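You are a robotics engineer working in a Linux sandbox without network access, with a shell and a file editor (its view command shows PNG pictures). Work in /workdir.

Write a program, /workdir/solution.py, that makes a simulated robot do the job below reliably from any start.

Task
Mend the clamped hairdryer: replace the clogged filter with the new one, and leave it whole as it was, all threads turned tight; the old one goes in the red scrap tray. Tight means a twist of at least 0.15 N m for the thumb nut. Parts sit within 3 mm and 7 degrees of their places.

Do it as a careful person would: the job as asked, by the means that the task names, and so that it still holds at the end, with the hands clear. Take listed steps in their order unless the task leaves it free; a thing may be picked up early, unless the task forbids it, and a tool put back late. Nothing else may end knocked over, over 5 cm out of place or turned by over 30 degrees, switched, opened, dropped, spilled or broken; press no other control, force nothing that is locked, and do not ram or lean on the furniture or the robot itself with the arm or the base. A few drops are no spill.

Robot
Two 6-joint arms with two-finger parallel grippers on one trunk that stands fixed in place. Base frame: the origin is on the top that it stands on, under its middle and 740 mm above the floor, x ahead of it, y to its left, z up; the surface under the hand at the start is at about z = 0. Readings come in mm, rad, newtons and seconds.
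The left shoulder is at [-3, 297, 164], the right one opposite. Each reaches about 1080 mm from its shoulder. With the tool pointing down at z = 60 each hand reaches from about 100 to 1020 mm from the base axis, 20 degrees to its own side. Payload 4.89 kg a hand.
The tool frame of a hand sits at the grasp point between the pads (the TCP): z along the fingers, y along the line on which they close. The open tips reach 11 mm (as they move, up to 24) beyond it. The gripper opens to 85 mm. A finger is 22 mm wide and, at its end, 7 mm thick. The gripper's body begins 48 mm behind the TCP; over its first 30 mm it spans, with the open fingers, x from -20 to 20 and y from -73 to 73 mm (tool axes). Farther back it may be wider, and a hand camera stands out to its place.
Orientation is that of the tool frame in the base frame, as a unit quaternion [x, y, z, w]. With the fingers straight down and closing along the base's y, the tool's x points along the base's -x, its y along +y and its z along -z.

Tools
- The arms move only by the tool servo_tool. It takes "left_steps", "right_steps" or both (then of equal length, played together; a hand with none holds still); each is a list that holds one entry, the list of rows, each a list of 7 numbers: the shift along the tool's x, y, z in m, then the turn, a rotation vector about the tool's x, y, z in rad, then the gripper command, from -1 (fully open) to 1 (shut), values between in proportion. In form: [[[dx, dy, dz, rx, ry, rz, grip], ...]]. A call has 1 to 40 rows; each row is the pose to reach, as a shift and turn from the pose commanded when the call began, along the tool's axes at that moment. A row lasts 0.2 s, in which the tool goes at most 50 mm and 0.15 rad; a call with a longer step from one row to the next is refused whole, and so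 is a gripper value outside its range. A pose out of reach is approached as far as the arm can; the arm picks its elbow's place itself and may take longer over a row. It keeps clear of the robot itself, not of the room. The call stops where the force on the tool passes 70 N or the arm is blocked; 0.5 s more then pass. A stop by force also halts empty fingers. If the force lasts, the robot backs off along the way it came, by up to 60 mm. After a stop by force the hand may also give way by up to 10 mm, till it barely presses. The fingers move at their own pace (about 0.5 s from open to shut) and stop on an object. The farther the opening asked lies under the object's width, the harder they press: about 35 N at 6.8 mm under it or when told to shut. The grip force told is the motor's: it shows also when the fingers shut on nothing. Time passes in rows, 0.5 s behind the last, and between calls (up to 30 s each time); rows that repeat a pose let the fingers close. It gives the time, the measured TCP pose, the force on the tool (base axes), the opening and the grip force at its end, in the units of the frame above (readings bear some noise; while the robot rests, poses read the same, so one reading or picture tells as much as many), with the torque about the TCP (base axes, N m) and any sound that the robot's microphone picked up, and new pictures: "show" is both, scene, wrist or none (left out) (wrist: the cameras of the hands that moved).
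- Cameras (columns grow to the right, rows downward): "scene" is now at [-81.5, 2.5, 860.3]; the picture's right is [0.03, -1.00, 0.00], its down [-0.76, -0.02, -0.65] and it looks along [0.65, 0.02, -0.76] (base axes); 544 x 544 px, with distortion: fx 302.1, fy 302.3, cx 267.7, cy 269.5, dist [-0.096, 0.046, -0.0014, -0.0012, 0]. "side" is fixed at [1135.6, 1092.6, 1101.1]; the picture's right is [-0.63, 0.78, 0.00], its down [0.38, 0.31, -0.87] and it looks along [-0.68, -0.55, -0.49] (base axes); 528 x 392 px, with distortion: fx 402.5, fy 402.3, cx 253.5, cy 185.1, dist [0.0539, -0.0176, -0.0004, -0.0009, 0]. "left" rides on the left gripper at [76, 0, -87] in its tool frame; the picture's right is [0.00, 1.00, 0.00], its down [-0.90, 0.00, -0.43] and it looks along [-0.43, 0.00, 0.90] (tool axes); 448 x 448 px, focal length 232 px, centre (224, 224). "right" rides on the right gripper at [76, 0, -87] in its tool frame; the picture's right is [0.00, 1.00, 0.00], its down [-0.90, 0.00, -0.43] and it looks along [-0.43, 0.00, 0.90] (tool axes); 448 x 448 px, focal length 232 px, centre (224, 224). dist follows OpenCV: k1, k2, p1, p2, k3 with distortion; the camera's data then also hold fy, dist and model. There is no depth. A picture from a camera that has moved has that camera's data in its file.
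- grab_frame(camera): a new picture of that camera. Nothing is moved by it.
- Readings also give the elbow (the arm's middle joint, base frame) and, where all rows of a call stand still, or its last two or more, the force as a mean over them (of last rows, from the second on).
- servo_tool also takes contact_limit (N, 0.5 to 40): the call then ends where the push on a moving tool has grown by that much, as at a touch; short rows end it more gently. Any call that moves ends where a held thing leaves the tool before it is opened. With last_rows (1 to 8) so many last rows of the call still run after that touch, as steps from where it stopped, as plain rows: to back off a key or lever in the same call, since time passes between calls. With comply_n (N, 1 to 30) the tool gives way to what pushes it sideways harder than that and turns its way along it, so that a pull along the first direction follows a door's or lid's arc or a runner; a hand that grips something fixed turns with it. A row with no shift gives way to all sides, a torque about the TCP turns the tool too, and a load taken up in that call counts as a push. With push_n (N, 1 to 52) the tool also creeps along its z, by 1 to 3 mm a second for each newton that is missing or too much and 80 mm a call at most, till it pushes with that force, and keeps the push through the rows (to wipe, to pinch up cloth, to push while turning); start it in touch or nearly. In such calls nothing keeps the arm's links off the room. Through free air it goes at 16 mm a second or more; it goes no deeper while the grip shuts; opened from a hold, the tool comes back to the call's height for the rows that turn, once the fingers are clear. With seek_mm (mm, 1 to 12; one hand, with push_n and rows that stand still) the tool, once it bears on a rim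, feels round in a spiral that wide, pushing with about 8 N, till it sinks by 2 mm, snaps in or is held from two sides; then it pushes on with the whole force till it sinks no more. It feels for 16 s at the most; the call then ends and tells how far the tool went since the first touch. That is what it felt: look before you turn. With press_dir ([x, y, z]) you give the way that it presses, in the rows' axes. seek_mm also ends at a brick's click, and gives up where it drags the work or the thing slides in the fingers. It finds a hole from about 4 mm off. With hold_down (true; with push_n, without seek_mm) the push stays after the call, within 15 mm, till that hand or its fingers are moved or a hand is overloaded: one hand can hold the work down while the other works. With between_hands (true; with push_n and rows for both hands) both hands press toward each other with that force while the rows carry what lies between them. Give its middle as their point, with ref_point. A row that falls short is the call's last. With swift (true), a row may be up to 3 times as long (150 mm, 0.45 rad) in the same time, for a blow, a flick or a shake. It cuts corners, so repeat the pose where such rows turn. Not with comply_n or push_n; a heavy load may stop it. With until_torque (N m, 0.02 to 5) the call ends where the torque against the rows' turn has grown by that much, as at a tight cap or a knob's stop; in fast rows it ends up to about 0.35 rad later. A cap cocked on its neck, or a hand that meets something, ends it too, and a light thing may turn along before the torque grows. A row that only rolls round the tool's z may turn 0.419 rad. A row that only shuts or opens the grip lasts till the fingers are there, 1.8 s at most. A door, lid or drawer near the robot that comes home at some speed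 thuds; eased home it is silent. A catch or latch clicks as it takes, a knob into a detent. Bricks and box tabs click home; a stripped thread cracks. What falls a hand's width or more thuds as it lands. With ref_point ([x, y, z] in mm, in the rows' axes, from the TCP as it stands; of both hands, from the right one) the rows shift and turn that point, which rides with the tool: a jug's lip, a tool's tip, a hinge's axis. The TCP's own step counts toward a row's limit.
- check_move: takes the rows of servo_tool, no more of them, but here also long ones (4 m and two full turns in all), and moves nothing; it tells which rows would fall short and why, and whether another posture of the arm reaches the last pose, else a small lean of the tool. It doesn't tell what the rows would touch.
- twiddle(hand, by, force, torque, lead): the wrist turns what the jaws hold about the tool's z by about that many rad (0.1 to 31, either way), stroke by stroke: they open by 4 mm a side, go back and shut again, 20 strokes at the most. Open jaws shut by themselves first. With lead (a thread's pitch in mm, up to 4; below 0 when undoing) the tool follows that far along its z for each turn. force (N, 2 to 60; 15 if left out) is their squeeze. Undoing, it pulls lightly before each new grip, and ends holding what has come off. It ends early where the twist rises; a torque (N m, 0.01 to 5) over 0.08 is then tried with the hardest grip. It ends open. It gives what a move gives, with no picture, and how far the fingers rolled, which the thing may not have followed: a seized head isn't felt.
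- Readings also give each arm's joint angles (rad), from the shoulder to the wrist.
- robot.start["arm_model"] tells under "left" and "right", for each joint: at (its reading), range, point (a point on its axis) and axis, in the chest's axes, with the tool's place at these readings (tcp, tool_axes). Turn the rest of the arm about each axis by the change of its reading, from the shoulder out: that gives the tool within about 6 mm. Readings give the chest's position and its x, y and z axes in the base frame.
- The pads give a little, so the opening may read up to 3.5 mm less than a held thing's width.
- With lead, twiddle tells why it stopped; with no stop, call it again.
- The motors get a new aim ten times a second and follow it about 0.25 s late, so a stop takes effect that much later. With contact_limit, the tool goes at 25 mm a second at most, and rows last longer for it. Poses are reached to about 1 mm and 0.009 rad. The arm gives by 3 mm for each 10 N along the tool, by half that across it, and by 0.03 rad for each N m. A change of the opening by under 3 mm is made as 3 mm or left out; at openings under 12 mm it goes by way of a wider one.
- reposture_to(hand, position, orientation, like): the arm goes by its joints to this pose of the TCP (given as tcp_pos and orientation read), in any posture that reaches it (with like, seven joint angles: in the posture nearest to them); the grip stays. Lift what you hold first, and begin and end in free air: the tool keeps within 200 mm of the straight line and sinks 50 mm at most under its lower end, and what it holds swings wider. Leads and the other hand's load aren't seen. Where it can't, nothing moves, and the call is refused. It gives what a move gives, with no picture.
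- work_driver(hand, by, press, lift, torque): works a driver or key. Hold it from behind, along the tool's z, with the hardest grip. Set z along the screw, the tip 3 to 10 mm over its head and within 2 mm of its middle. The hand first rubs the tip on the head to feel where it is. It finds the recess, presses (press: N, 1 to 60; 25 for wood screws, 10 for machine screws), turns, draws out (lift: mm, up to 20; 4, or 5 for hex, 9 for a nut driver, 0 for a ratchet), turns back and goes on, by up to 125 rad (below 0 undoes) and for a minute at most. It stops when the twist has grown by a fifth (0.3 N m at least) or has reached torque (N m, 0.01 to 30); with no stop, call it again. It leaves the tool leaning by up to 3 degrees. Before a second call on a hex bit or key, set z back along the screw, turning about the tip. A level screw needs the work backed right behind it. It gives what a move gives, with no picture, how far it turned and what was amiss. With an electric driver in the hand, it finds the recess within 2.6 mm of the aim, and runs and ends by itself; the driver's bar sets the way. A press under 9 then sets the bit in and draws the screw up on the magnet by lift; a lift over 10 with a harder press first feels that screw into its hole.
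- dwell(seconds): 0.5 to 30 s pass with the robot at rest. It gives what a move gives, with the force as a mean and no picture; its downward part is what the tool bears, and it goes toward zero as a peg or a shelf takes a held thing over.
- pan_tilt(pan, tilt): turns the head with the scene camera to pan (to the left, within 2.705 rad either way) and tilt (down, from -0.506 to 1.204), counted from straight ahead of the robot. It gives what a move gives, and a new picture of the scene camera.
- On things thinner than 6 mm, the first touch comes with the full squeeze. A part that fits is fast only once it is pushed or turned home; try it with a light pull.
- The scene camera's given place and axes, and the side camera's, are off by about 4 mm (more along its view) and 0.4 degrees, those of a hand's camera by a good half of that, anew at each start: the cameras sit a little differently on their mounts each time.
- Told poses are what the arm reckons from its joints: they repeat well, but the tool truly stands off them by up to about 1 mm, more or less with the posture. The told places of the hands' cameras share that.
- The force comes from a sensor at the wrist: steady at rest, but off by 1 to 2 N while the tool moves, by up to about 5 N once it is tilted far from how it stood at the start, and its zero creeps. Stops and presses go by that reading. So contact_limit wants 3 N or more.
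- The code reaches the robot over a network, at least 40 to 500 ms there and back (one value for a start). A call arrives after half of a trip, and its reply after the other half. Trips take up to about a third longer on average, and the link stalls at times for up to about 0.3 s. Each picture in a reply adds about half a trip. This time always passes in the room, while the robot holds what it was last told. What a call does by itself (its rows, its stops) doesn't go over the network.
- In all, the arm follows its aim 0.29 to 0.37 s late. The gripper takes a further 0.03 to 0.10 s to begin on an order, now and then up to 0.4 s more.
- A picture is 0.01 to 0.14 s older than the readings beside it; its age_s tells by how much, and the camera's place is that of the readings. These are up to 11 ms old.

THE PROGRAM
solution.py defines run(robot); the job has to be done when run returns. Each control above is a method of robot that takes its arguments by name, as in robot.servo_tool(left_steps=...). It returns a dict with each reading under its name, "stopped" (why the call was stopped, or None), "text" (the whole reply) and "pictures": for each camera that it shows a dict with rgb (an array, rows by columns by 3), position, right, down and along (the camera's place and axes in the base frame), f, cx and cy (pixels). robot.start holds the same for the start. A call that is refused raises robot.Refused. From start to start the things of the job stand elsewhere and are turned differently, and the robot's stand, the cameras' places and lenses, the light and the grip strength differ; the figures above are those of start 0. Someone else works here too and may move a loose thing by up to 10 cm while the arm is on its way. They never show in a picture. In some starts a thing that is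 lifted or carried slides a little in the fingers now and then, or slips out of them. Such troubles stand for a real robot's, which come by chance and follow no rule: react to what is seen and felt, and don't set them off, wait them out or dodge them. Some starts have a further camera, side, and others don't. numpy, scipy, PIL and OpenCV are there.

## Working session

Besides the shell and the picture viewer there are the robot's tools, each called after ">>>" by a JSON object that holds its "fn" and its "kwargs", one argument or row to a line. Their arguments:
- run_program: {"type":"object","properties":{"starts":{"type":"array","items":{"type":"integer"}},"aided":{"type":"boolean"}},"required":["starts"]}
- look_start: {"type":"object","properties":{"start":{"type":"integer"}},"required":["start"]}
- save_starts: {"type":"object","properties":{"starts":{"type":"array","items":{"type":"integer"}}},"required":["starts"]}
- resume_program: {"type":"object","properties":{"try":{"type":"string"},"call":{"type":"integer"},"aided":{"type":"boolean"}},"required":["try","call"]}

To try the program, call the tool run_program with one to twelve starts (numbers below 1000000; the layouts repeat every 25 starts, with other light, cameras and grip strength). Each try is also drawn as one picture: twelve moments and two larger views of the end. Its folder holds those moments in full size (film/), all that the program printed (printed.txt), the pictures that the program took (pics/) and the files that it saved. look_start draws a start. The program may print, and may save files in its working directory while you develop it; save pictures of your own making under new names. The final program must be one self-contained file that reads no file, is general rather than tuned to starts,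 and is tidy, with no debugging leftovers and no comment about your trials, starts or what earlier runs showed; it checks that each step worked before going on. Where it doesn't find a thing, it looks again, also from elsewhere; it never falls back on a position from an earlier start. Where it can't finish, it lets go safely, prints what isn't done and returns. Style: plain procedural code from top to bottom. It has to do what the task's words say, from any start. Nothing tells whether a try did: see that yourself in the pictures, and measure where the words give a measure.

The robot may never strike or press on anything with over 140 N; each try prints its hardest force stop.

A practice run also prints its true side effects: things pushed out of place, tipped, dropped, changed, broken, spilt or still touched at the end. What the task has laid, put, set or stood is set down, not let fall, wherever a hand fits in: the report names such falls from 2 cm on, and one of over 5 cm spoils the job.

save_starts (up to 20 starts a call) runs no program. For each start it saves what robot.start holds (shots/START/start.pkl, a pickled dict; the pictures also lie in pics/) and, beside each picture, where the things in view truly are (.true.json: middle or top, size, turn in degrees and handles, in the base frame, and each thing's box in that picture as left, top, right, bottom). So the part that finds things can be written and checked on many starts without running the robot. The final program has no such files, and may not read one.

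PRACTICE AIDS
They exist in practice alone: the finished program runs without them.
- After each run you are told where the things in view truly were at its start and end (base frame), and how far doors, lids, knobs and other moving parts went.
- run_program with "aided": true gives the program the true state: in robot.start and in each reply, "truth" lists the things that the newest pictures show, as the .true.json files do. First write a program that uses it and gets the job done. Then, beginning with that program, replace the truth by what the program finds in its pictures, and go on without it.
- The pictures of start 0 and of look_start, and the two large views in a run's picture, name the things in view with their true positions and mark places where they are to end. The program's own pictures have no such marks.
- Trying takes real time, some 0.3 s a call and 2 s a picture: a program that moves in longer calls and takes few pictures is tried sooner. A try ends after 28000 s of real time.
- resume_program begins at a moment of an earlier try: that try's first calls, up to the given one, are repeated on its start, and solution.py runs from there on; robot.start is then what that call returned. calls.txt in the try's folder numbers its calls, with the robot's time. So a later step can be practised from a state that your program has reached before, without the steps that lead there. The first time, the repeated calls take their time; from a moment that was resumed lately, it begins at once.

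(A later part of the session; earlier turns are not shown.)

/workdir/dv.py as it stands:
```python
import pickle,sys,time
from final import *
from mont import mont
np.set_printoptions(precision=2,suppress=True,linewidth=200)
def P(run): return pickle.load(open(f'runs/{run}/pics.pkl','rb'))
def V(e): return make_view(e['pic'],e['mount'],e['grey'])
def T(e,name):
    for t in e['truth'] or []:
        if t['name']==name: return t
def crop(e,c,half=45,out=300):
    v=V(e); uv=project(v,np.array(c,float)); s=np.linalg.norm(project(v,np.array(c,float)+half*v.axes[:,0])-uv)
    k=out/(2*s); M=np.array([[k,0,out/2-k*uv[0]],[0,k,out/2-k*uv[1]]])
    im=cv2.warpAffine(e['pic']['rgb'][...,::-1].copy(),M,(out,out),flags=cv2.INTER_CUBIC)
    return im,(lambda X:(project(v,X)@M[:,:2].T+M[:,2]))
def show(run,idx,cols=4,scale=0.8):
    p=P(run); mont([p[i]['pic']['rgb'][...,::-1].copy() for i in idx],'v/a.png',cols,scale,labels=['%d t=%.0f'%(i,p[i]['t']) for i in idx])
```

```bash
cd /workdir && cat src/d_motion.py src/e_find.py
```

```text
# ---------------------------------------------------------------- moving

def command(job, control, **arguments):
    """Call a control of the robot, keep its readings, and tell why it stopped early, if it did."""
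    job.state = getattr(job.robot, control)(**arguments)
    return job.state["stopped"]


def servo(job, hand, rows, **options):
    return command(job, "servo_tool", **{hand + "_steps": [np.asarray(rows, float).tolist()]}, **options)


def look(job, hand):
    return make_view(job.robot.grab_frame(camera=hand)["pictures"][hand], job.mounts[hand], job.greys.get(hand))


def tool_pose(job, hand):
    return np.array(job.state[hand + "_tcp_pos"], float), Rotation.from_quat(job.state[hand + "_orientation"])


def attitude(yaw, lean):
    """Fingers down, turned about the vertical, then leaned so that the hand's camera rises."""
    return spin(yaw) * FINGERS_DOWN * Rotation.from_rotvec([0, lean, 0])


def tool_angles(job, hand):
    """The hand's yaw, counted on past half a turn as the wrist is wound, and its lean."""
    joints = job.state[hand + "_joint angles"]
    wound = SIDE[hand] * (joints[6] - joints[0])
    turn = tool_pose(job, hand)[1]
    x, y, _ = turn.apply([0, 1, 0])
    yaw = wound + wrap(np.arctan2(-x, y) - wound)
    return yaw, (attitude(yaw, 0).inv() * turn).as_rotvec()[1]


def grip_value(opening):
    return 1 - 2 * opening / 85


def tip_reach(opening):
    """How far the fingertips stand beyond the TCP."""
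    return np.interp(opening, [10, 27, 40, 52, 60, 70, 85], [24.2, 23.7, 22.5, 20.6, 18.8, 16.0, 10.9])


def stroke(job, hand, place, yaw, lean, step, **options):
    """One call's worth of the straight way to a pose; tells why it stopped and whether that was all the way."""
    start, turn = tool_pose(job, hand)
    start_yaw = tool_angles(job, hand)[0]
    slant, end_slant = (attitude(start_yaw, 0).inv() * turn).as_rotvec(), np.array([0, lean, 0])
    angle = np.hypot(yaw - start_yaw, np.linalg.norm(end_slant - slant))
    count = int(max(np.linalg.norm(place - start) / step, angle / 0.14)) + 1
    rows = []
    for share in np.arange(1, count + 1)[:40 if angle < 2.5 else 18] / count:
        aim = attitude(start_yaw + share * (yaw - start_yaw), 0)
        aim = aim * Rotation.from_rotvec(slant + share * (end_slant - slant))
        rows.append([*turn.apply(share * (place - start) / 1000, inverse=True), *(turn.inv() * aim).as_rotvec(),
                     grip_value(job.openings[hand])])
    return servo(job, hand, rows, **options), len(rows) == count


def glide(job, hand, place, yaw, lean, step, touch=None):
    """Move the tool straight toward a pose. With a touch in newtons, tell whether such a push ended the move."""
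    options = {"contact_limit": touch} if touch else {}
    for _ in range(12):
        stopped, last = stroke(job, hand, np.asarray(place, float), yaw, lean, step, **options)
        if stopped and "left the tool" in stopped:
            if job.held and hand == job.hand:
                check_hold(job)
        elif stopped and touch:
            return True
        elif stopped:
            raise Blocked(f"the {hand} hand was stopped: {stopped}")
        elif last:
            break
    return False


def move(job, hand, place, yaw=0.0, lean=0.0, step=35.0, touch=None):
    """Glide to a pose and, unless a touch ends the move, make sure that the tool got there."""
    if glide(job, hand, place, yaw, lean, step, touch):
        return True
    reached, turn = tool_pose(job, hand)
    if np.linalg.norm(reached - place) > 5 or (turn.inv() * attitude(yaw, lean)).magnitude() > 0.08:
        raise Blocked(f"the {hand} hand did not reach its aim")
    return False


def creep(job, hand, place, yaw=0.0, lean=0.0):
    """Move slowly along a way that should be free, and stop at any touch."""
    if move(job, hand, place, yaw, lean, step=15, touch=8):
        raise Blocked(f"the {hand} hand met something on its way")


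def settle(job, hand, place, yaw=0.0, lean=0.0):
    """Take out what a move leaves of its way."""
    for _ in range(3):
        if np.linalg.norm(tool_pose(job, hand)[0] - place) > 0.3:
            move(job, hand, place, yaw, lean)


def set_fingers(job, hand, opening, rows=2):
    """Open or shut the fingers to a width, gradually if over many rows."""
    widths = np.linspace(job.openings[hand], opening, rows)[1:]
    job.openings[hand] = opening
    servo(job, hand, [[0, 0, 0, 0, 0, 0, grip_value(width)] for width in [*widths, opening]])


def gate(place, turn):
    """Where the line of the fingers through a low place meets the carrying height."""
    ahead = turn.apply(UP)
    return place + max(CARRY_HEIGHT - place[2], 0) / min(ahead[2], -0.5) * ahead


def rise(job, hand, height=TRAVEL_HEIGHT):
    """Draw the hand back along its fingers from the table, then straight up to a height."""
    yaw, lean = tool_angles(job, hand)
    place = gate(*tool_pose(job, hand))
    for aim, step in ((place, 15), ([*place[:2], height], 30)):
        if tool_pose(job, hand)[0][2] < aim[2] - 2:
            glide(job, hand, aim, yaw, lean, 6 if job.held else step)


def stand_up(job, hand):
    """Raise a hand to the height at which it passes over the dryer, with its fingers pointing down."""
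    rise(job, hand)
    yaw, lean = tool_angles(job, hand)
    if abs(lean) > 0.1:
        glide(job, hand, tool_pose(job, hand)[0], yaw, 0.0, 30)


def rest(job, hand):
    """Take a hand out of the way, high up on its own side."""
    stand_up(job, hand)
    aside = max(290, SIDE[hand] * job.axis[1] + 270)
    place = np.array([job.axis[0], SIDE[hand] * aside, 390])
    if np.linalg.norm(tool_pose(job, hand)[0] - place) > 20:
        move(job, hand, place)


def travel(job, hand, place, yaw=0.0, height=TRAVEL_HEIGHT):
    """Bring a hand over a place, above everything on the table, with the other hand out of its way."""
    if hand != job.hand:
        rest(job, OTHER[hand])
        job.hand = hand
    stand_up(job, hand)
    move(job, hand, [*place[:2], height], yaw, step=45)


def swing(hand, place):
    """The turn of the arm's first joint when its wrist is over a place; below zero it is outward."""
    ahead, left, _ = np.moveaxis(place - SHOULDERS[hand], -1, 0)
    return np.arctan2(-SIDE[hand] * left, ahead) - np.arcsin(np.minimum(133 / np.hypot(ahead, left), 1))


def within_reach(hand, place, height=TRAVEL_HEIGHT):
    """A place for the hand, drawn in so far that the elbow stays bent and the upper arm high."""
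    shoulder = SHOULDERS[hand]
    farthest = np.hypot(100 + np.sqrt(STRETCH ** 2 - (height + 242 - shoulder[2]) ** 2), 133)
    return shoulder[:2] + (place[:2] - shoulder[:2]) * min(1, farthest / distance(place, shoulder))


def look_from(job, hand, place, yaw=0.0, height=TRAVEL_HEIGHT):
    travel(job, hand, within_reach(hand, place, height), yaw, height)
    return look(job, hand)


# ---------------------------------------------------------------- finding things

def survey(job):
    """Find the table and the things on it with the head camera, looking again if something is hidden."""
    picture = job.robot.start["pictures"]["scene"]
    for pan, down in ((0.0, 0.85), (0.25, 0.95), (-0.25, 0.75), (None, None)):
        layout = read_layout(make_view(picture))
        if layout:
            break
        if pan is None:
            raise Trouble("the dryer, the scrap tray and the new filter are not all in sight")
        for hand, side in SIDE.items():
            move(job, hand, [400, side * 340, 480])
        command(job, "pan_tilt", pan=pan, tilt=down)
        picture = job.state["pictures"]["scene"]
    job.layout, job.axis = layout, layout.axis
    job.poses[NEW] = make_pose(layout.spare + (TRAY_FLOOR + PARTS[NEW].height / 2) * UP)
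    job.trays = {"scrap": SimpleNamespace(middle=layout.scrap, yaw=0.0),
                 "spares": SimpleNamespace(middle=layout.spare, yaw=0.0)}


def spot_nut(job, hand):
    """Find the nut on the dryer from above, and note the table's colour in this hand's camera."""
    for shift in ((20, 0), (70, -70), (70, 70), (0, -110), (0, 110)):
        view = look_from(job, hand, job.axis + shift, height=300)
        places = grid(view.eye + (40, 0, 0), (120, 260), 10)
        bare = places[plan_values(job.layout.room, job.layout.places, places) > 15]
        job.greys[hand] = view.grey = np.median(colours(view, bare), axis=0)
        for nut in guess_poses(view, NUT, job.axis, 88, [PARTS[NUT].seat], [UPRIGHT])[:3]:
            cover = make_pose(nut.middle - 22 * UP)
            if nut.score > 0.45 and looks_like(view, COVER, cover):
                return nut.middle[:2]
    raise Trouble("the thumb nut is not in sight on the dryer")


def calibrate(job, hand):
    """Work out from several views of the nut where the dryer's axis is and how the hand's camera sits."""
    face = join([circle(radius) for radius in PARTS[NUT].rings])
    for _ in range(3):
        top = np.array([*spot_nut(job, hand), NUT_TOP])
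        sightings = []
        for shift, yaw, height in (((0, 0), 0, 300), ((0, 0), 1.57, 240), ((50, 60), 0, 240), ((50, -60), 0, 240),
                                   ((0, 0), -1.57, 240), ((0, 0), 0, 218)):
            view = look_from(job, hand, top[:2] + shift, yaw, height)
            place, score = centre_edges(view, face, top, 14)
            if score > 0.45:
                sightings.append((view, project(view, place)))

        def misfit(guess):
            errors = [project(camera_pose(view.picture, guess[:6]), guess[6:]) - pixel for view, pixel in sightings]
            return np.hstack([np.ravel(errors) / 0.2, guess[:3] / 3, guess[3:6] / 0.005, (guess[8] - NUT_TOP) / 0.4])

        fit = least_squares(misfit, np.array([0, 0, 0, 0, 0, 0, *top]))
        if len(sightings) >= 5 and abs(fit.fun).max() < 5:
            job.mounts[hand], job.axis = fit.x[:6], fit.x[6:8]
            job.studs[hand] = np.array([*job.axis, STUD_TOP])
            job.handle = read_handle([view for view, _ in sightings], job.axis)
            return
    raise Trouble(f"the {hand} camera's views of the thumb nut do not agree")


def follow_dryer(job, hand, place):
    """Note that a hand sees the stud at this place now: the dryer shifts with its clamp if it is pushed."""
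    shift = place[:2] - job.studs[hand][:2]
    job.axis = job.axis + shift
    for stud in job.studs.values():
        stud[:2] += shift


def note_stud(job, hand):
    """Measure anew where the tip of the stud stands."""
    view = look_from(job, hand, job.axis + (55, 0))
    stud, score = centre_edges(view, circle(STUD_RADIUS), job.studs[hand], 3.2)
    if score > 0.66:
        follow_dryer(job, hand, stud)


def note_trays(job, view, place):
    """Measure anew the trays that stand near a place."""
    for kind, tray in job.trays.items():
        if distance(tray.middle, place) < 200:
            job.trays[kind] = read_tray(view, kind, tray.middle, 111) or tray


def on_dryer(job, pose):
    return distance(pose.middle, job.axis) < 45 and pose.middle[2] > 145


def on_stud(job, name, pose):
    """Whether a part stands upright on the dryer, so near the axis that the stud must be within it."""
    return on_dryer(job, pose) and distance(pose.middle, job.axis) < PARTS[name].radius - 2 and tilt(pose.turn) < 0.25


def home_pose(job, name):
    return make_pose([*job.axis, PARTS[name].seat + PARTS[name].height / 2])


def at_home(job, name, pose):
    return on_stud(job, name, pose) and abs(pose.middle[2] - home_pose(job, name).middle[2]) < 2.2


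def in_tray(job, kind, place, margin=0.0):
    tray = job.trays[kind]
    return outside_rectangle(into_frame(place, tray.middle, tray.yaw), TRAY_HALF) < -margin


def off_plate(job, points):
    return outside_rectangle(into_frame(points, job.axis, job.handle)[..., :2] - PLATE_MIDDLE, PLATE_HALF)


def laid(job, name, pose, slack):
    """A pose that is within a slack of resting squarely on what is under it, made exactly so."""
    lean, hinge = tilt(pose.turn), np.cross(UP, pose.turn.apply(UP))
    square = np.pi / 2 * np.round(lean / (np.pi / 2))
    turn = Rotation.from_rotvec((square - lean) * hinge / max(np.linalg.norm(hinge), 1e-9)) * pose.turn
    if on_dryer(job, pose):
        floor = PARTS[name].seat
    elif any(in_tray(job, kind, pose.middle) for kind in job.trays):
        floor = TRAY_FLOOR
    else:
        floor = PLATE_TOP if off_plate(job, pose.middle) < 0 else 0.0
    height = floor + rest_height(name, turn)
    if abs(square - lean) < slack and abs(height - pose.middle[2]) < 36 * slack:
        return make_pose([*pose.middle[:2], height], turn, pose.score)
    return make_pose(pose.middle, turn, pose.score) if on_stud(job, name, pose) else pose


def hand_for(job, place):
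    return "left" if place[1] > job.axis[1] else "right"


def in_plain_sight(job, middle, eye):
    """Whether the line from an eye to a place on the table keeps well clear of the dryer."""
    return middle[2] > 145 or dryer_gap(job, np.linspace(middle, eye, 20)[3:]).min() > 15


def may_hover(job, hand, place):
    """Whether a hand can look down from over a place, clear of the leaflet and of its own shoulder."""
    foot = job.layout.leaflet
    ahead = into_frame(np.array([*place[:2], 0]), foot.middle, foot.yaw)[0]
    return ahead > -90 and distance(place, SHOULDERS[hand]) > 270


def view_from_aside(job, hand, middle, views):
    """A further picture of a place, from where it is not hidden and apart from the given views."""
    def merit(place):
        eye = np.array([*place, TRAVEL_HEIGHT]) + FINGERS_DOWN.apply(CAMERA)
        return (may_hover(job, hand, place), all(distance(eye, view.eye) > 55 for view in views),
                in_plain_sight(job, middle, eye))

    shifts = [(0, 0), (76, 0)] + [point[:2] + (76, 0) for radius in (65, 130) for point in circle(radius, count=8)[0]]
    return look_from(job, hand, max((within_reach(hand, middle[:2] + shift) for shift in shifts), key=merit))


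def close_views(job, hand, name, middle):
    """Pictures of a place on the table from close above and from two sides, as far as the hand has room."""
    place, views, yaws = np.array([*middle[:2], 2 * PARTS[name].radius + 42]), [], []
    for yaw in YAWS:
        if (len(views) < 2 and all(abs(wrap(yaw - other)) > 1.2 for other in yaws)
                and hand_room(job, hand, name, place, yaw, 0, 85, 85) > 10):
            job.openings[hand] = 85.0
            travel(job, hand, place, yaw)
            creep(job, hand, place, yaw)
            views.append(look(job, hand))
            yaws.append(yaw)
    return views


def confirm(job, name, views, pose):
    """Fit a guess to the pictures; None unless it is this part, clearly seen."""
    fitted = refine(views, name, pose)
    pose = which_way_up(views, name, fitted, job.poses[name])
    if pose is not fitted:
        pose = refine(views, name, pose)
    sunk = rest_height(name, pose.turn) - pose.middle[2]
    if pose.score < 0.42 or sunk > 9 or not any(looks_like(view, name, pose) for view in views):
        return None
    if name in (OLD, SCREEN):
        lift = (PARTS[name].height - PARTS[SCREEN].height) / 2 * pose.turn.apply(UP)
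        hub = turned(circle(PARTS[SCREEN].rings[2], PARTS[SCREEN].height / 2), pose.turn)
        has_hub = np.mean([edge_score(view, hub, pose.middle + lift)[0] for view in views]) > 0.35
        if tilt(pose.turn) < 1 and has_hub != (name == SCREEN):
            return None
    pose.views = views
    return pose


def likely_places(job, name, guesses):
    """The three best guesses that lie apart from each other, on the table and not on another part."""
    layout, chosen = job.layout, []
    taken = [(pose.middle, PARTS[other].radius + 5) for other, pose in job.poses.items()
             if other != name and not on_dryer(job, pose)]
    for guess in guesses:
        middle = guess.middle
        if (guess.score > 0.33 and len(chosen) < 3 and all(distance(middle, place) > apart for place, apart in taken)
                and leaflet_gap(job, middle) > -10 and plan_values(layout.inland, layout.places, middle) > 0):
            chosen.append(guess)
            taken.append((middle, 20))
    return chosen


def two_views(job, hand, place, views):
    """Complete some pictures of a place to two that show it from different sides."""
    views = [view for view in views if in_plain_sight(job, place, view.eye)][:2]
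    while len(views) < 2:
        views.append(view_from_aside(job, hand, place, views))
    return views


def convincing(name, pose):
    """Whether the pictures leave no doubt of a pose; the black cover shows least when it stands upright."""
    return pose.score > (0.47 if name == COVER and tilt(pose.turn) < 0.25 else 0.53)


def sight(job, name, hand, middle, half, floors):
    """Look down on a place for a part that rests at one of these heights: first for it flat, then in any way."""
    first, groups = look_from(job, hand, middle), resting_turns(name)
    for guess in likely_places(job, name, guess_poses(first, name, middle, half, floors, groups[0])):
        if guess.score > 0.42:
            pose = confirm(job, name, two_views(job, hand, guess.middle, [first]), guess)
            if pose and convincing(name, pose) and laid(job, name, pose, 0.22) is not pose:
                return pose
    for guess in likely_places(job, name, guess_poses(first, name, middle, half, floors, sum(groups, []))):
        views = [] if on_dryer(job, guess) else close_views(job, hand, name, guess.middle)
        views = two_views(job, hand, guess.middle, views + [first])
        rivals = [confirm(job, name, pair, seed) for pair in (views, views[::-1]) for turns in groups
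                  for seed in guess_poses(pair[0], name, guess.middle, 0, floors, turns)[:3]]
        if any(rivals):
            return max(filter(None, rivals), key=lambda rival: rival.score)
    return None


def find(job, name, hand):
    """Find a part: where it was last, then all over the table. On the dryer it is looked for with this hand.

    A doubtful sighting is followed up only if the whole table shows nothing better.
    """
    last, layout = job.poses[name].middle, job.layout
    places = [place for place in grid(job.axis + (50, 0), (300, 700), 150).reshape(-1, 3)
              if plan_values(layout.inland, layout.places, place - (70, 0, 0)) > 0
              and may_hover(job, hand_for(job, place), place) and swing(hand_for(job, place), place) > -0.8]
    searches = [(hand_for(job, place), place, 132, [TRAY_FLOOR - 1])
                for place in [last] + sorted(places, key=lambda place: distance(place, last))]
    searches.insert(0 if distance(last, job.axis) < 70 and last[2] > 145 else 1,
                    (hand, job.axis, 44, np.arange(PARTS[name].seat - 8, STUD_TOP + 4, 8)))
    sightings = []
    for search in searches:
        try:
            sightings += filter(None, [sight(job, name, *search)])
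        except Blocked as mishap:
            print(f"While looking for the {name}: {mishap}.")
        if sightings and convincing(name, sightings[-1]):
            break
    else:
        job.vain_searches += 1
    if not sightings or job.vain_searches > 2:
        raise Trouble(f"the {name} is nowhere in plain sight")
    job.poses[name] = pose = max(sightings, key=lambda pose: (convincing(name, pose), pose.score))
    seated = on_stud(job, name, pose) if name == NUT else at_home(job, name, pose)
    if seated and convincing(name, pose) and distance(pose.middle, job.studs[hand]) > 2.5:
        follow_dryer(job, hand, pose.middle)
    return pose
```

```bash
cd /workdir && cat src/b_vision.py; cat t20.py t21.py
```

```text
# ---------------------------------------------------------------- pictures

def camera_pose(picture, mount):
    """The place and axes of a picture's camera, corrected by the shift and turn of its mount."""
    axes = np.stack([picture["right"], picture["down"], picture["along"]], axis=1).astype(float)
    return SimpleNamespace(picture=picture, eye=picture["position"] + axes @ mount[:3],
                           axes=axes @ Rotation.from_rotvec(mount[3:]).as_matrix())


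def make_view(picture, mount=np.zeros(6), grey=None):
    """A picture with its camera's pose, its slopes of brightness and the table's colour in it."""
    view = camera_pose(picture, mount)
    view.rgb, view.grey = picture["rgb"].astype(np.float32), grey
    log = cv2.GaussianBlur(np.log(view.rgb + 25), (0, 0), 0.8)
    view.du, view.dv = cv2.Sobel(log, -1, 1, 0, scale=1 / 8), cv2.Sobel(log, -1, 0, 1, scale=1 / 8)
    return view


def project(view, points):
    picture = view.picture
    local = (np.asarray(points, float) - view.eye) @ view.axes
    depth = np.maximum(local[..., 2], 1.0)
    x, y = local[..., 0] / depth, local[..., 1] / depth
    if "dist" in picture:
        k1, k2, p1, p2, k3 = picture["dist"]
        r2 = x * x + y * y
        scale = 1 + r2 * (k1 + r2 * (k2 + r2 * k3))
        x, y = (x * scale + 2 * p1 * x * y + p2 * (r2 + 2 * x * x),
                y * scale + 2 * p2 * x * y + p1 * (r2 + 2 * y * y))
    return np.stack([picture["cx"] + picture["f"] * x, picture["cy"] + picture.get("fy", picture["f"]) * y], axis=-1)


def sample(image, pixels):
    """The image's three channels at these pixels; zero outside the picture."""
    flat = np.clip(pixels, -9, 9999).astype(np.float32).reshape(-1, 2)
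    table = np.zeros((len(flat) // 256 + 1, 256, 2), np.float32)
    table.reshape(-1, 2)[:len(flat)] = flat
    values = cv2.remap(image, table, None, cv2.INTER_LINEAR)
    return values.reshape(-1, 3)[:len(flat)].reshape(pixels.shape[:-1] + (3,))


def colours(view, points):
    return sample(view.rgb, project(view, points))


def tones(rgb, grey):
    """Lightness, redness and warmth of colours, as logarithms against the table's grey."""
    red, green, blue = np.moveaxis(np.log(rgb + 8) - np.log(grey + 8), -1, 0)
    return (red + green + blue) / 3, red - 2 * green + blue, red - blue


def edge_score(view, edges, places, contrast=0.04):
    """For each place of a set of edges, roughly the share of them that the picture shows."""
    points, tangents = edges
    world = np.reshape(places, (-1, 1, 3)) + points
    pixels = project(view, world)
    way = project(view, world + 0.1 * tangents) - pixels
    way = (way / (np.linalg.norm(way, axis=-1, keepdims=True) + 1e-9)).astype(np.float32)
    du, dv = sample(view.du, pixels), sample(view.dv, pixels)
    across = ((du * way[..., 1:] - dv * way[..., :1]) ** 2).mean(axis=-1)
    along = ((du * way[..., :1] + dv * way[..., 1:]) ** 2).mean(axis=-1)
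    return ((np.sqrt(across) - np.sqrt(along)) / np.sqrt(across + along + contrast ** 2)).mean(axis=-1)


def best_place(view, edges, places, contrast=0.04):
    """The place among these at which the edges show best, and their score there."""
    places = places.reshape(-1, 3)
    scores = edge_score(view, edges, places, contrast)
    return places[scores.argmax()], scores.max()


def climb(score, steps):
    """The offsets from zero with the best score, searched at the scale of the steps; a zero step stays."""
    basis = np.diag(steps).astype(float)[np.nonzero(steps)]
    simplex = np.vstack([np.zeros(len(basis)), np.eye(len(basis))])
    found = minimize(lambda q: -score(q @ basis), simplex[0], method="Nelder-Mead",
                     options={"initial_simplex": simplex, "xatol": 0.04, "fatol": 2e-4})
    return found.x @ basis


def centre_edges(view, edges, guess, half):
    """Where level edges of known height lie near a guess, and their score."""
    place, _ = best_place(view, edges, grid(guess, half, 0.8, guess[2]))
    place = place + climb(lambda shift: edge_score(view, edges, place + shift, 0.12)[0], (0.4, 0.4, 0))
    return place, edge_score(view, edges, place)[0]


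# ---------------------------------------------------------------- parts in pictures

def spoke_edges(z):
    """The edges of the sixteen spokes in the cover's face."""
    spoke = join([line((15, side, z), (22, side, z), 3) for side in (-1.8, 1.8)])
    return join([turned(spoke, spin(k * np.pi / 8)) for k in range(16)])


SPOKES = spoke_edges(PARTS[COVER].height / 2)


def face_edges(name, end):
    """The edges on a part's top (end 1) or underside (end -1)."""
    part = PARTS[name]
    z = end * part.height / 2
    if name == COVER and end < 0:
        return [circle(radius, z) for radius in COVER_MOUTH]
    if name == NUT and end < 0:
        return [circle(part.rings[0], z + COLLAR_HEIGHT), circle(part.rings[1], z)]
    return [circle(radius, z) for radius in part.rings] + [SPOKES] * (name == COVER)


def outline(name, pose, eye):
    """The edges that a part shows to an eye, as offsets from its middle."""
    part = PARTS[name]
    x, y, z = pose.turn.apply(eye - pose.middle, inverse=True)
    end, aside = np.copysign(1, z), np.hypot(x, y)
    face_on = abs(z) - part.height / 2 > 0.3 * aside
    edges = face_edges(name, end) if face_on else []
    if not face_on or abs(np.cos(tilt(pose.turn))) < 0.7 < aside / (2 * part.radius):
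        seen = np.arctan2(y, x) + np.arccos(min(part.radius / aside, 1)) * np.linspace(-1, 1, 20)
        ends = {1: part.height / 2, -1: -part.height / 2 + COLLAR_HEIGHT * (name == NUT)}
        near, far = arc(part.radius, ends[end], seen), arc(part.radius, ends[-end], seen)
        edges += [far] + [near] * (not face_on) + [line(near[0][k], far[0][k], 12) for k in (0, -1)]
        if name == NUT and not face_on:
            edges.append(arc(COLLAR_RADIUS, -part.height / 2, seen + np.pi * (end < 0)))
    return turned(join(edges), pose.turn)


def looks_like(view, name, pose):
    """Whether the picture has the part's colour where this pose puts it."""
    part = PARTS[name]
    x, y, z = pose.turn.apply(view.eye - pose.middle, inverse=True)
    if abs(z) > 0.6 * np.hypot(x, y):
        skin = join([circle(share * part.radius, np.copysign(part.height / 2, z), 20) for share in (0.45, 0.75)])
        shade = 1.2 * np.sin(tilt(pose.turn))
    else:
        seen = np.arctan2(y, x) + np.linspace(-0.9, 0.9, 20)
        skin = join([arc(part.radius, share * part.height, seen) for share in (-0.2, 0.2)])
        shade = 1.2
    rgb = np.median(colours(view, pose.middle + pose.turn.apply(skin[0])), axis=0)
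    lightness, redness, warmth = tones(rgb, view.grey)
    if name in (NUT, SCREEN) and rgb.max() > 228 and warmth > -0.15:
        return True  # metal that mirrors a lamp
    return (part.lightness[0] - shade < lightness < part.lightness[1]
            and part.warmth[0] < warmth < part.warmth[1] and redness < 0.35)


def pose_score(views, name, pose, contrast=0.04):
    return np.mean([edge_score(view, outline(name, pose, view.eye), pose.middle, contrast)[0] for view in views])


def refine(views, name, pose):
    """The pose near a given one that fits several pictures best."""
    def moved(offsets):
        return make_pose(pose.middle + offsets[:3], pose.turn * Rotation.from_rotvec(offsets[3:]))

    def best(choices):
        return max(map(moved, np.array(list(choices))), key=lambda other: pose_score(views, name, other, 0.12))

    ray = (pose.middle - views[0].eye) / np.linalg.norm(pose.middle - views[0].eye)
    pose = best([*(depth * ray), 0, 0, 0] for depth in np.arange(-7.5, 8, 1.5))
    twist = 0.03 * (name == COVER)
    if twist:
        pose = best([0, 0, 0, 0, 0, k * np.pi / 64] for k in range(8))
    for scale in (1.0, 0.4):
        steps = scale * np.array([1.5, 1.5, 2.5, 0.06, 0.06, twist])
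        pose = moved(climb(lambda offsets: pose_score(views, name, moved(offsets), 0.12), steps))
    pose.score = pose_score(views, name, pose)
    return pose


def recentre(view, name, pose, half):
    """A pose shifted on the level to where one picture shows the part."""
    middle, score = centre_edges(view, outline(name, pose, view.eye), pose.middle, half)
    return make_pose(middle, pose.turn, score)


def facing(view, pose):
    """The cosine of the angle at which a view sees a part's top."""
    return (view.eye - pose.middle) @ pose.turn.apply(UP) / np.linalg.norm(view.eye - pose.middle)


def spokes_show(views, pose):
    """How well the views show spokes on the cover's top; a middling score if none of them faces it."""
    views = [view for view in views if facing(view, pose) > 0.55]
    return max((np.mean([edge_score(view, turned(SPOKES, pose.turn * spin(k * np.pi / 64)), pose.middle)[0]
                         for view in views]) for k in range(8) if views), default=0.25)


def collar_shows(view, pose):
    """Whether the nut's hole stands proud of its rim on the end that faces a close view."""
    outward = pose.turn.apply(UP) * np.sign(facing(view, pose))
    rim, hole = (turned(circle(radius), pose.turn) for radius in PARTS[NUT].rings)
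    middle, _ = centre_edges(view, rim, pose.middle + 5 * outward, 4)
    heights = np.arange(-2, 6.1, 0.25)
    return heights[edge_score(view, hole, middle + np.outer(heights, outward), 0.3).argmax()] > COLLAR_HEIGHT / 2


def which_way_up(views, name, pose, last):
    """Settle which end of a part is its top: the cover's has spokes, the nut's no collar; else the higher.

    A part that lies on its side where it was last known to lie has not turned round.
    """
    ways = [pose, make_pose(pose.middle, pose.turn * FLIP, pose.score)]
    alike = pose.turn.apply(UP) @ last.turn.apply(UP)
    if abs(np.cos(tilt(pose.turn))) < 0.3 and abs(alike) > 0.9 and distance(pose.middle, last.middle) < 30:
        return ways[int(alike < 0)]
    if name == COVER:
        return max(ways, key=lambda way: spokes_show(views, way))
    if name != NUT or pose.middle[2] > 145:
        return min(ways, key=lambda way: tilt(way.turn))
    for view in views:
        if np.linalg.norm(view.eye - pose.middle) < 220 and 0.35 < abs(facing(view, pose)) < 0.96:
            return ways[int(collar_shows(view, pose) == (facing(view, pose) > 0))]
    return pose


def resting_turns(name):
    """The ways in which a part may lie, in groups: flat, leaning, leaning steeply, and fallen on its side or over."""
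    def leaned(lean, step, count):
        return [spin(k * step) * Rotation.from_rotvec([0, lean, 0]) for k in range(count)]

    fallen = leaned(np.pi / 2, np.pi / 18, 36 if name == NUT else 18) + [FLIP] * (name == COVER)
    flat = leaned(0, np.pi / 32, 2 if name == COVER else 1)
    return flat, leaned(0.38, np.pi / 4, 8), leaned(0.75, np.pi / 6, 12) + leaned(1.15, np.pi / 9, 18), fallen


def guess_poses(view, name, middle, half, floors, turns):
    """The likeliest poses of a part that rests at one of these heights in a square round a middle."""
    guesses = []
    for turn in turns:
        for floor in floors:
            for tile in grid(middle, half, 44, floor + rest_height(name, turn)).reshape(-1, 3):
                pitch = np.linalg.norm(view.eye - tile) / 160
                edges = outline(name, make_pose(tile, turn), view.eye)
                place, score = best_place(view, (edges[0][::2], edges[1][::2]), grid(tile, 23, pitch, tile[2]))
                if score > 0.15:
                    place, score = best_place(view, edges, grid(place, pitch, pitch / 2, place[2]))
                    guesses.append(make_pose(place, turn, score))
    return sorted((guess for guess in guesses if looks_like(view, name, guess)), key=lambda guess: -guess.score)
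from dv import *
import glob,json,os
E=[]
for d in sorted(glob.glob('shots/*'),key=lambda d:int(d[6:])):
    n=int(d[6:]); st=pickle.load(open(d+'/start.pkl','rb')); L=read_layout(make_view(st['pictures']['scene']))
    tr={}
    for f in glob.glob(d+'/pics/*.true.json'):
        for t in json.load(open(f))['things']:
            if 'centre' in t: tr[t['name']]=t
    if L is None: print(n,'none'); continue
    e=[distance(L.axis,tr[NUT]['centre']) if NUT in tr else np.nan, distance(L.scrap,tr['red scrap tray']['centre']) if 'red scrap tray' in tr else np.nan, distance(L.spare,tr[NEW]['centre']) if NEW in tr else np.nan]
    if 'dryer leaflet' in tr:
        t=tr['dryer leaflet']; q=into_frame(np.array(t['centre']),L.leaflet.middle,L.leaflet.yaw); e+=[q[0],q[1],np.degrees(L.leaflet.yaw)-(t['yaw']-90)]
    else: e+=[np.nan]*3
    E.append([n,*e,(L.inland>0).sum()*9/1e4])
E=np.array(E); print(len(E)); print('min',np.nanmin(E,0)); print('med',np.nanmedian(E,0)); print('max',np.nanmax(E,0))
print(E[(E[:,1]>45)|(E[:,2]>25)|(E[:,3]>20)|(abs(E[:,4]-np.nanmedian(E[:,4]))>22)|(abs(E[:,6])>7)].round(0))
from dv import *
import glob,json
ims=[];labs=[]
for n in map(int,sys.argv[1:]):
    st=pickle.load(open(f'shots/{n}/start.pkl','rb')); p=st['pictures']['scene']; v=make_view(p); L=read_layout(v)
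    places=grid((480,0),(400,800),CELL); c=colours(v,places); rgb=c.astype(np.uint8)[...,::-1].copy()
    grey = np.median(colours(v, grid((530, 0), (130, 480), 10)), axis=(0, 1)); _,red,_=tones(c,grey); table=bare_table(c,grey)
    for m,col in ((hull(table) if table.any() else table,(0,0,255)),(table,(0,255,0)),(red>0.25,(255,0,255))):
        cv2.drawContours(rgb,cv2.findContours(m.astype(np.uint8),cv2.RETR_LIST,cv2.CHAIN_APPROX_NONE)[0],-1,col,1)
    print(n,grey,{k:p[k] for k in p if k!='rgb'},L and (L.axis,L.scrap,L.spare))
    print([(t['name'],t.get('centre')) for t in json.load(open(f'shots/{n}/pics/000_scene.true.json'))['things']])
    ims+=[cv2.resize(p['rgb'][...,::-1],(533,533))[100:367].copy(),rgb[::-1,::-1].copy()]; labs+=[str(n)]*2
mont(ims,'v/a.png',2,1.1,labels=labs)
```

```bash
cd /workdir && cat src/g_steps.py
```

```text
# ---------------------------------------------------------------- taking and putting

def held_pose(job, view=None):
    """Where the held part is: as it was taken or, given a view, as it has slid along the fingers or across them."""
    place, turn = tool_pose(job, job.hand)
    name = job.held.name
    pose = make_pose(place + turn.apply(job.held.middle), turn * job.held.turn)
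    if view is None:
        return pose
    squeeze = job.state[job.hand + "_width"] / (2 * PARTS[name].radius) if name in FOAM else 1.0
    scale = turn.as_matrix() @ np.diag([1, squeeze, 1]) @ turn.as_matrix().T
    points, tangents = outline(name, pose, view.eye)
    edges = points @ scale, tangents @ scale
    (middle, score), (aside, aside_score) = (
        best_place(view, edges, pose.middle + turn.apply(shifts.reshape(3, -1).T), 0.12)
        for shifts in (np.mgrid[0:1, -1.5:1.6:0.25, -12:12.1:0.5], np.mgrid[-8:8.1:0.5, -1:1.1, -8:8.1]))
    middle = aside if aside_score > score + 0.12 else middle
    return make_pose(middle, pose.turn, edge_score(view, edges, middle)[0])


def check_hold(job):
    """Make sure that the part is still between the fingers, and note where it fell if not."""
    name, hand = job.held.name, job.hand
    if name in FOAM:
        holds = job.state[hand + "_grip_force"] > 0.9 or held_pose(job, look(job, hand)).score > 0.45
    else:
        holds = job.state[hand + "_width"] > PARTS[name].shut + 3
    if not holds:
        job.poses[name], job.held = held_pose(job), None
        raise Mishap("it slipped out of the fingers")


def choose_grasp(job, hand, name, pose):
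    """The plainest grasp or, after the fingers have met something, another."""
    grasps = plan_grasps(job, hand, name, pose)
    if not grasps:
        raise Blocked("the hand has no room to take it where it lies")
    return grasps[min(7 * job.bumps, len(grasps) - 1)]


def approach(job, hand, grasp, from_above):
    """Bring the open hand in line with a grasp, a little short of it."""
    turn = attitude(grasp.yaw, grasp.lean)
    short = grasp.place - 40 * turn.apply(UP)
    job.openings[hand] = grasp.opening
    if from_above:
        entry = gate(short, turn)
        travel(job, hand, entry, grasp.yaw)
        if grasp.lean:
            move(job, hand, [*entry[:2], TRAVEL_HEIGHT], grasp.yaw, grasp.lean)
        creep(job, hand, entry, grasp.yaw, grasp.lean)
    creep(job, hand, short, grasp.yaw, grasp.lean)


def drag_out(job, name, pose, drag):
    """Draw a part out of a cramped place with the shut fingertips pressed lightly on its top."""
    approach(job, drag.hand, drag, True)
    move(job, drag.hand, drag.place, drag.yaw, drag.lean, step=4, touch=5)
    back = tool_pose(job, drag.hand)[1].inv()
    shares = np.linspace(-0.3, 1, 40).clip(0)
    rows = [[*back.apply(share * drag.pull / 1000), 0, 0, 0, grip_value(0)] for share in shares]
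    servo(job, drag.hand, rows, push_n=5, press_dir=back.apply(-UP).tolist())
    job.poses[name], job.bumps = make_pose(pose.middle + drag.pull, pose.turn), 0


def taking_hand(job, name, pose, over_dryer):
    """The given hand for a part on the dryer; else the nearer one that has room. A cramped part is drawn out first."""
    if on_dryer(job, pose):
        return over_dryer
    near, pose = hand_for(job, pose.middle), laid(job, name, pose, 0.22)
    hand = next((hand for hand in (near, OTHER[near]) if plan_grasps(job, hand, name, pose)), None)
    drags = plan_drags(job, name, pose) if not hand or job.bumps > 1 else []
    if drags:
        drag_out(job, name, pose, drags[min(2 * job.bumps, len(drags) - 1)])
        raise Mishap("it lay in a cramped place and has been drawn out")
    return hand or near


def reach_for(job, hand, name, pose):
    """Put the open fingers round a part, and tell its pose as seen from close by."""
    views = pose.views
    if not on_dryer(job, pose):
        note_trays(job, views[0], pose.middle)
    pose = laid(job, name, pose, 0.1 if on_dryer(job, pose) else 0.22)
    first = choose_grasp(job, hand, name, pose)
    approach(job, hand, first, True)

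    view = look(job, hand)
    pose = confirm(job, name, [view, *views], recentre(view, name, pose, 6))
    if not pose or pose_score([view], name, pose) < 0.3:
        raise Mishap("it is no longer where it was seen")
    pose = recentre(view, name, laid(job, name, pose, 0.1), 2.4)
    grasp = choose_grasp(job, hand, name, pose)
    approach(job, hand, grasp, abs(grasp.yaw - first.yaw) + abs(grasp.lean - first.lean) > 0.3)
    if not move(job, hand, grasp.place, grasp.yaw, grasp.lean, step=4, touch=5):
        settle(job, hand, grasp.place, grasp.yaw, grasp.lean)
        return pose
    place, turn = tool_pose(job, hand)
    if np.linalg.norm(place - grasp.place) > 2.5:
        raise Blocked("the fingers met something on the way")
    move(job, hand, place - 1.5 * turn.apply(UP), grasp.yaw, grasp.lean)
    return pose


def note_held(job, hand, name, pose):
    place, turn = tool_pose(job, hand)
    middle = turn.apply(pose.middle - place, inverse=True) * (1, 0, 1)
    job.held = SimpleNamespace(name=name, middle=middle, turn=turn.inv() * pose.turn)


def clearing_height(job):
    """The height of the TCP at which the held part passes over the stud."""
    return STUD_TOP + 11 + job.held.middle[2] + rest_height(job.held.name, FINGERS_DOWN * job.held.turn)


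def check_loose(job):
    """Try the held nut with a light pull, and leave it if it turns out to be on the stud after all."""
    hand = job.hand
    place, angles = tool_pose(job, hand)[0], tool_angles(job, hand)
    if move(job, hand, place + 6 * UP, *angles, step=2, touch=6):
        move(job, hand, place, *angles, step=2)
        follow_dryer(job, hand, held_pose(job).middle)
        release(job)
        raise Mishap("it is still on its thread")


def lift(job):
    """Raise the held part off the stud or the table."""
    middle = held_pose(job).middle
    rise(job, job.hand, clearing_height(job) if middle[2] > 145 else CARRY_HEIGHT)
    check_hold(job)


def byway(job, place):
    """The point beside the dryer by which the held part goes to or from a place: off the handle, facing the table."""
    layout, axis = job.layout, np.array([*job.axis, HANDLE_HEIGHT])

    def risk(angle):
        bend = axis + spin(angle).apply([BYWAY, 0, 0])
        beyond = axis + np.stack([arc(radius, 0, angle + np.linspace(-0.9, 0.9, 9))[0] for radius in (120, 190, 260)])
        off_table = plan_values(layout.inland, layout.places, beyond) < 20
        over_dryer = dryer_gap(job, np.linspace(bend, [*place[:2], HANDLE_HEIGHT], 40)) < PARTS[job.held.name].radius
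        return 600 * off_table.mean() + distance(bend, place) * (0.1 + over_dryer.mean())

    return axis + spin(min(YAWS, key=risk)).apply([BYWAY, 0, 0])


def carry(job, aim, yaw=0.0, lean=0.0):
    """Bring the lifted part over a place."""
    near, far = sorted((tool_pose(job, job.hand)[0], aim), key=lambda end: distance(end, job.axis))
    if distance(near, job.axis) < 20 and distance(far, job.axis) > BYWAY:
        carry_straight(job, byway(job, far))
    carry_straight(job, aim, yaw, lean)


def carry_straight(job, aim, yaw=0.0, lean=0.0):
    """Carry the part along a line, low over the table and high only where something is in the way."""
    hand, high = job.hand, clearing_height(job)
    way, angles = np.linspace(tool_pose(job, hand)[0][:2], aim[:2], 40), tool_angles(job, hand)
    low = np.array([passes_low(job, point, FINGERS_DOWN) for point in way])
    for k, end in ((0, angles), (-1, (yaw, lean))):
        low[k] = all(passes_low(job, way[k], attitude(*between)) for between in np.linspace(end, (0, 0), 9))
    corners = [(*way[k], CARRY_HEIGHT if low[k] else high) for k in (0, -1)]
    if not low.all():
        first, last = np.flatnonzero(~low)[[0, -1]]
        up = [(*way[first - 1], height) for height in (CARRY_HEIGHT, high)] if low[0] else []
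        down = [(*way[last + 1], height) for height in (high, CARRY_HEIGHT)] if low[-1] else []
        corners[1:1] = up + down
    for corner, turning in [(corners[0], angles), *product(corners, [(0, 0)]), (corners[-1], (yaw, lean))]:
        place, turn = tool_pose(job, hand)
        if np.linalg.norm(place - corner) > 3 or (turn.inv() * attitude(*turning)).magnitude() > 0.05:
            move(job, hand, corner, *turning, step=30)
            check_hold(job)


def pick(job, hand, name, pose):
    """Take a part and lift it clear."""
    pose = reach_for(job, hand, name, pose)
    if recentre(look(job, hand), name, pose, 3).score < 0.25:
        raise Mishap("it is no longer where it was seen")
    if name in FOAM:
        set_fingers(job, hand, PARTS[name].shut, rows=16)
        command(job, "dwell", seconds=1.5)
    else:
        set_fingers(job, hand, PARTS[name].shut)
    note_held(job, hand, name, pose)
    if name == NUT and on_dryer(job, pose):
        check_loose(job)
    lift(job)


def release(job):
    """Open the fingers where they are and draw the hand back."""
    name = job.held.name
    job.poses[name], job.held = held_pose(job), None
    set_fingers(job, job.hand, 2 * PARTS[name].radius + 12, rows=4)
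    rise(job, job.hand)


def standing_aim(job, place, yaw, lean):
    """Where the TCP is when the held part touches down on a place."""
    turn = attitude(yaw, lean)
    return place + rest_height(job.held.name, turn * job.held.turn) * UP - turn.apply(job.held.middle)


def set_down(job, place, yaw=0.0, lean=0.0):
    """Carry the held part to a place and lower it until it touches."""
    aim = standing_aim(job, place, yaw, lean)
    entry = gate(aim, attitude(yaw, lean))
    carry(job, entry, yaw, lean)
    if lean:
        creep(job, job.hand, entry, yaw, lean)
    creep(job, job.hand, aim + 20 * UP, yaw, lean)
    check_hold(job)
    move(job, job.hand, aim - 3 * UP, yaw, lean, step=1.5, touch=3)
    release(job)


def park(job, righting=True):
    """Stand the held part on a free place; if righting, as nearly upright as the hand can lean."""
    name, hand = job.held.name, job.hand
    lean = righting_lean(name, job.held.turn.apply(UP))[0] if righting else 0.0
    width = 2 * PARTS[name].radius
    places, costs = parking_costs(job, hand, name)
    for place, yaw in product(places[costs.argsort()][200 * job.bumps::40], YAWS):
        if hand_room(job, hand, name, standing_aim(job, place, yaw, lean), yaw, lean, width + 12, width) > -3:
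            return set_down(job, place, yaw, lean)
    raise Blocked("there is no free place for it")


def let_go(job):
    """Leave the working hand empty and clear of the work."""
    for _ in range(3):
        try:
            if job.held:
                lift(job)
                park(job, righting=False)
            if job.hand:
                stand_up(job, job.hand)
            return
        except Mishap as mishap:
            print(f"While letting go: {mishap}.")
    raise Trouble(f"the {job.hand} hand cannot be drawn clear")


def put_on_stud(job):
    """Thread the held part onto the stud and lower it as far as it goes."""
    name, hand = job.held.name, job.hand
    part = PARTS[name]
    carry(job, job.studs[hand] - (held_pose(job).middle - tool_pose(job, hand)[0]))
    pose = held_pose(job, look(job, hand))
    if pose.score < 0.3:
        raise Mishap("it does not sit straight between the fingers")
    over = job.studs[hand] + (part.height / 2 + 4) * UP - (pose.middle - tool_pose(job, hand)[0])
    seated = over[2] - (STUD_TOP + 4 - part.seat)
    move(job, hand, over, step=8)
    settle(job, hand, over)
    heights, low_enough = [over[2]], seated + (NUT_LEAD_IN if name == NUT else 4)
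    while len(heights) < 3 or heights[-1] < heights[-2] - 2:
        move(job, hand, [*tool_pose(job, hand)[0][:2], seated - 2], step=1.5, touch=3)
        if tool_pose(job, hand)[0][2] > low_enough:
            servo(job, hand, [[0, 0, 0, 0, 0, 0, grip_value(job.openings[hand])]] * 5,
                  push_n=3 if name in FOAM else 6, seek_mm=4)
        heights.append(tool_pose(job, hand)[0][2])
        if heights[-1] <= low_enough:
            return
    raise Mishap("its hole did not find the stud")


def is_square(job):
    """Whether the held part stands upright in a hand whose fingers point down."""
    return job.held.turn.apply(UP)[2] < -0.99


# ---------------------------------------------------------------- the thumb nut

def turn_nut(job, hand, way):
    """Turn the nut on (way 1) or off (way -1) for a while; tell why the turning ended."""
    job.held = None
    stopped = command(job, "twiddle", hand=hand, by=31 * way, force=20, lead=1.0 * way, torque=0.3 if way > 0 else 0.6)
    width = job.state[hand + "_width"]
    if width < 2 * PARTS[NUT].radius + 2 and width > PARTS[NUT].shut + 3:
        job.openings[hand] = PARTS[NUT].shut
        note_held(job, hand, NUT, make_pose(tool_pose(job, hand)[0] - PARTS[NUT].reach * UP))
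    else:
        job.openings[hand] = 2 * PARTS[NUT].radius + 14
    return stopped or ""


def resists(job, hand):
    """Try the nut with a firm grip and a slow turn: does it bear a twist of 0.22 N m?"""
    set_fingers(job, hand, PARTS[NUT].shut)
    grip = grip_value(job.openings[hand])
    stopped = servo(job, hand, [[0, 0, 0, 0, 0, 0.012 * k, grip] for k in range(1, 41)], until_torque=0.22)
    set_fingers(job, hand, 2 * PARTS[NUT].radius + 14)
    return "torque" in (stopped or "")


# ---------------------------------------------------------------- the steps
# Each looks for its part, returns True if it is where it belongs, and otherwise brings it nearer to that.

def take_bearings(job, name):
    survey(job)
    for hand, kind in (("left", "scrap"), ("right", "spares")):
        calibrate(job, hand)
        place = job.trays[kind].middle
        note_trays(job, look_from(job, hand, place + (60, 0, 0)), place)
    job.poses.update({part: home_pose(job, part) for part in (name, COVER, SCREEN, OLD)})
    job.main = roomier_hand(job)
    return True


def set_aside(job, name):
    pose = find(job, name, job.main)
    if not on_dryer(job, pose) and not in_tray(job, "scrap", pose.middle):
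        return True
    if name == NUT and on_stud(job, name, pose):
        reach_for(job, job.main, NUT, pose)
        turn_nut(job, job.main, -1)
        if not job.held:
            return False
        lift(job)
    else:
        pick(job, taking_hand(job, name, pose, job.main), name, pose)
    park(job)
    return False


def scrap(job, name):
    pose = find(job, name, "left")
    tray = job.trays["scrap"].middle
    note_trays(job, look_from(job, "left", tray + (60, 0, 0)), tray)
    if in_tray(job, "scrap", pose.middle, 24) and pose.middle[2] < 22:
        return True
    hand = taking_hand(job, name, pose, "left")
    pick(job, hand, name, pose)
    if not is_square(job):
        park(job)
    elif hand == "left":
        set_down(job, job.trays["scrap"].middle + TRAY_FLOOR * UP)
    else:
        # The right arm cannot reach down into the scrap tray, so it hands the filter over by way of the stud.
        put_on_stud(job)
        release(job)
    return False


def mount(job, name, pose):
    """Take a part and lower it over the stud; one that lay askew is set down upright instead."""
    hand = taking_hand(job, name, pose, job.hand)
    note_stud(job, hand)
    pick(job, hand, name, pose)
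    if is_square(job):
        put_on_stud(job)
    else:
        park(job)


def fit(job, name):
    pose = find(job, name, job.hand)
    if at_home(job, name, pose):
        return True
    mount(job, name, pose)
    if job.held:
        release(job)
    return False


def screw_on(job, name):
    pose = find(job, name, job.hand)
    if on_stud(job, name, pose):
        reach_for(job, job.hand, name, pose)
        if job.nut_stopped and at_home(job, name, pose):
            job.nut_stopped = resists(job, job.hand)
            return job.nut_stopped
        if job.nut_stopped:
            turn_nut(job, job.hand, -1)
            job.nut_stopped = False
            if job.held:
                raise Mishap("it jammed before it was home")
            return False
    else:
        mount(job, name, pose)
        if not job.held:
            return False
        job.poses[name] = held_pose(job)
    job.nut_stopped = "twist" in turn_nut(job, job.hand, 1)
    return False


def persist(job, step, name):
    """Repeat a step until it finds its work done."""
    job.bumps = job.vain_searches = mishaps = 0
    for _ in range(24):
        try:
            if step(job, name):
                return
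            job.bumps = 0
        except Mishap as mishap:
            print(f"The {name}: {mishap}.")
            let_go(job)
            job.bumps, mishaps = job.bumps + isinstance(mishap, Blocked), mishaps + 1
            if mishaps == 9:
                break
    raise Trouble(f"the {name} would not go where it belongs")


STEPS = (
    ("find the dryer and the trays", take_bearings, NUT),
    ("undo the thumb nut", set_aside, NUT),
    ("take off the intake cover", set_aside, COVER),
    ("take off the lint screen", set_aside, SCREEN),
    ("put the clogged filter in the scrap tray", scrap, OLD),
    ("fit the new filter", fit, NEW),
    ("refit the lint screen", fit, SCREEN),
    ("refit the intake cover", fit, COVER),
    ("screw the thumb nut tight", screw_on, NUT),
    ("see that the clogged filter is still in the scrap tray", scrap, OLD),
)


def run(robot):
    job = SimpleNamespace(
        robot=robot, state=robot.start, hand=None, held=None, nut_stopped=False, bumps=0, vain_searches=0,
        poses={}, greys={}, studs={},
        mounts={hand: np.zeros(6) for hand in SIDE}, openings={hand: 85.0 for hand in SIDE})
    to_do = list(STEPS)
    try:
        while to_do:
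            persist(job, *to_do[0][1:])
            to_do.pop(0)
    except (Mishap, Trouble, robot.Refused) as trouble:
        print(f"Stopped: {trouble}.")
    try:
        let_go(job)
        if job.hand:
            rest(job, job.hand)
    except (Mishap, Trouble, robot.Refused) as trouble:
        print(f"The hands could not be drawn clear: {trouble}.")
    print("Not done: " + "; ".join(step[0] for step in to_do) + "." if to_do else "The hairdryer is mended.")
```

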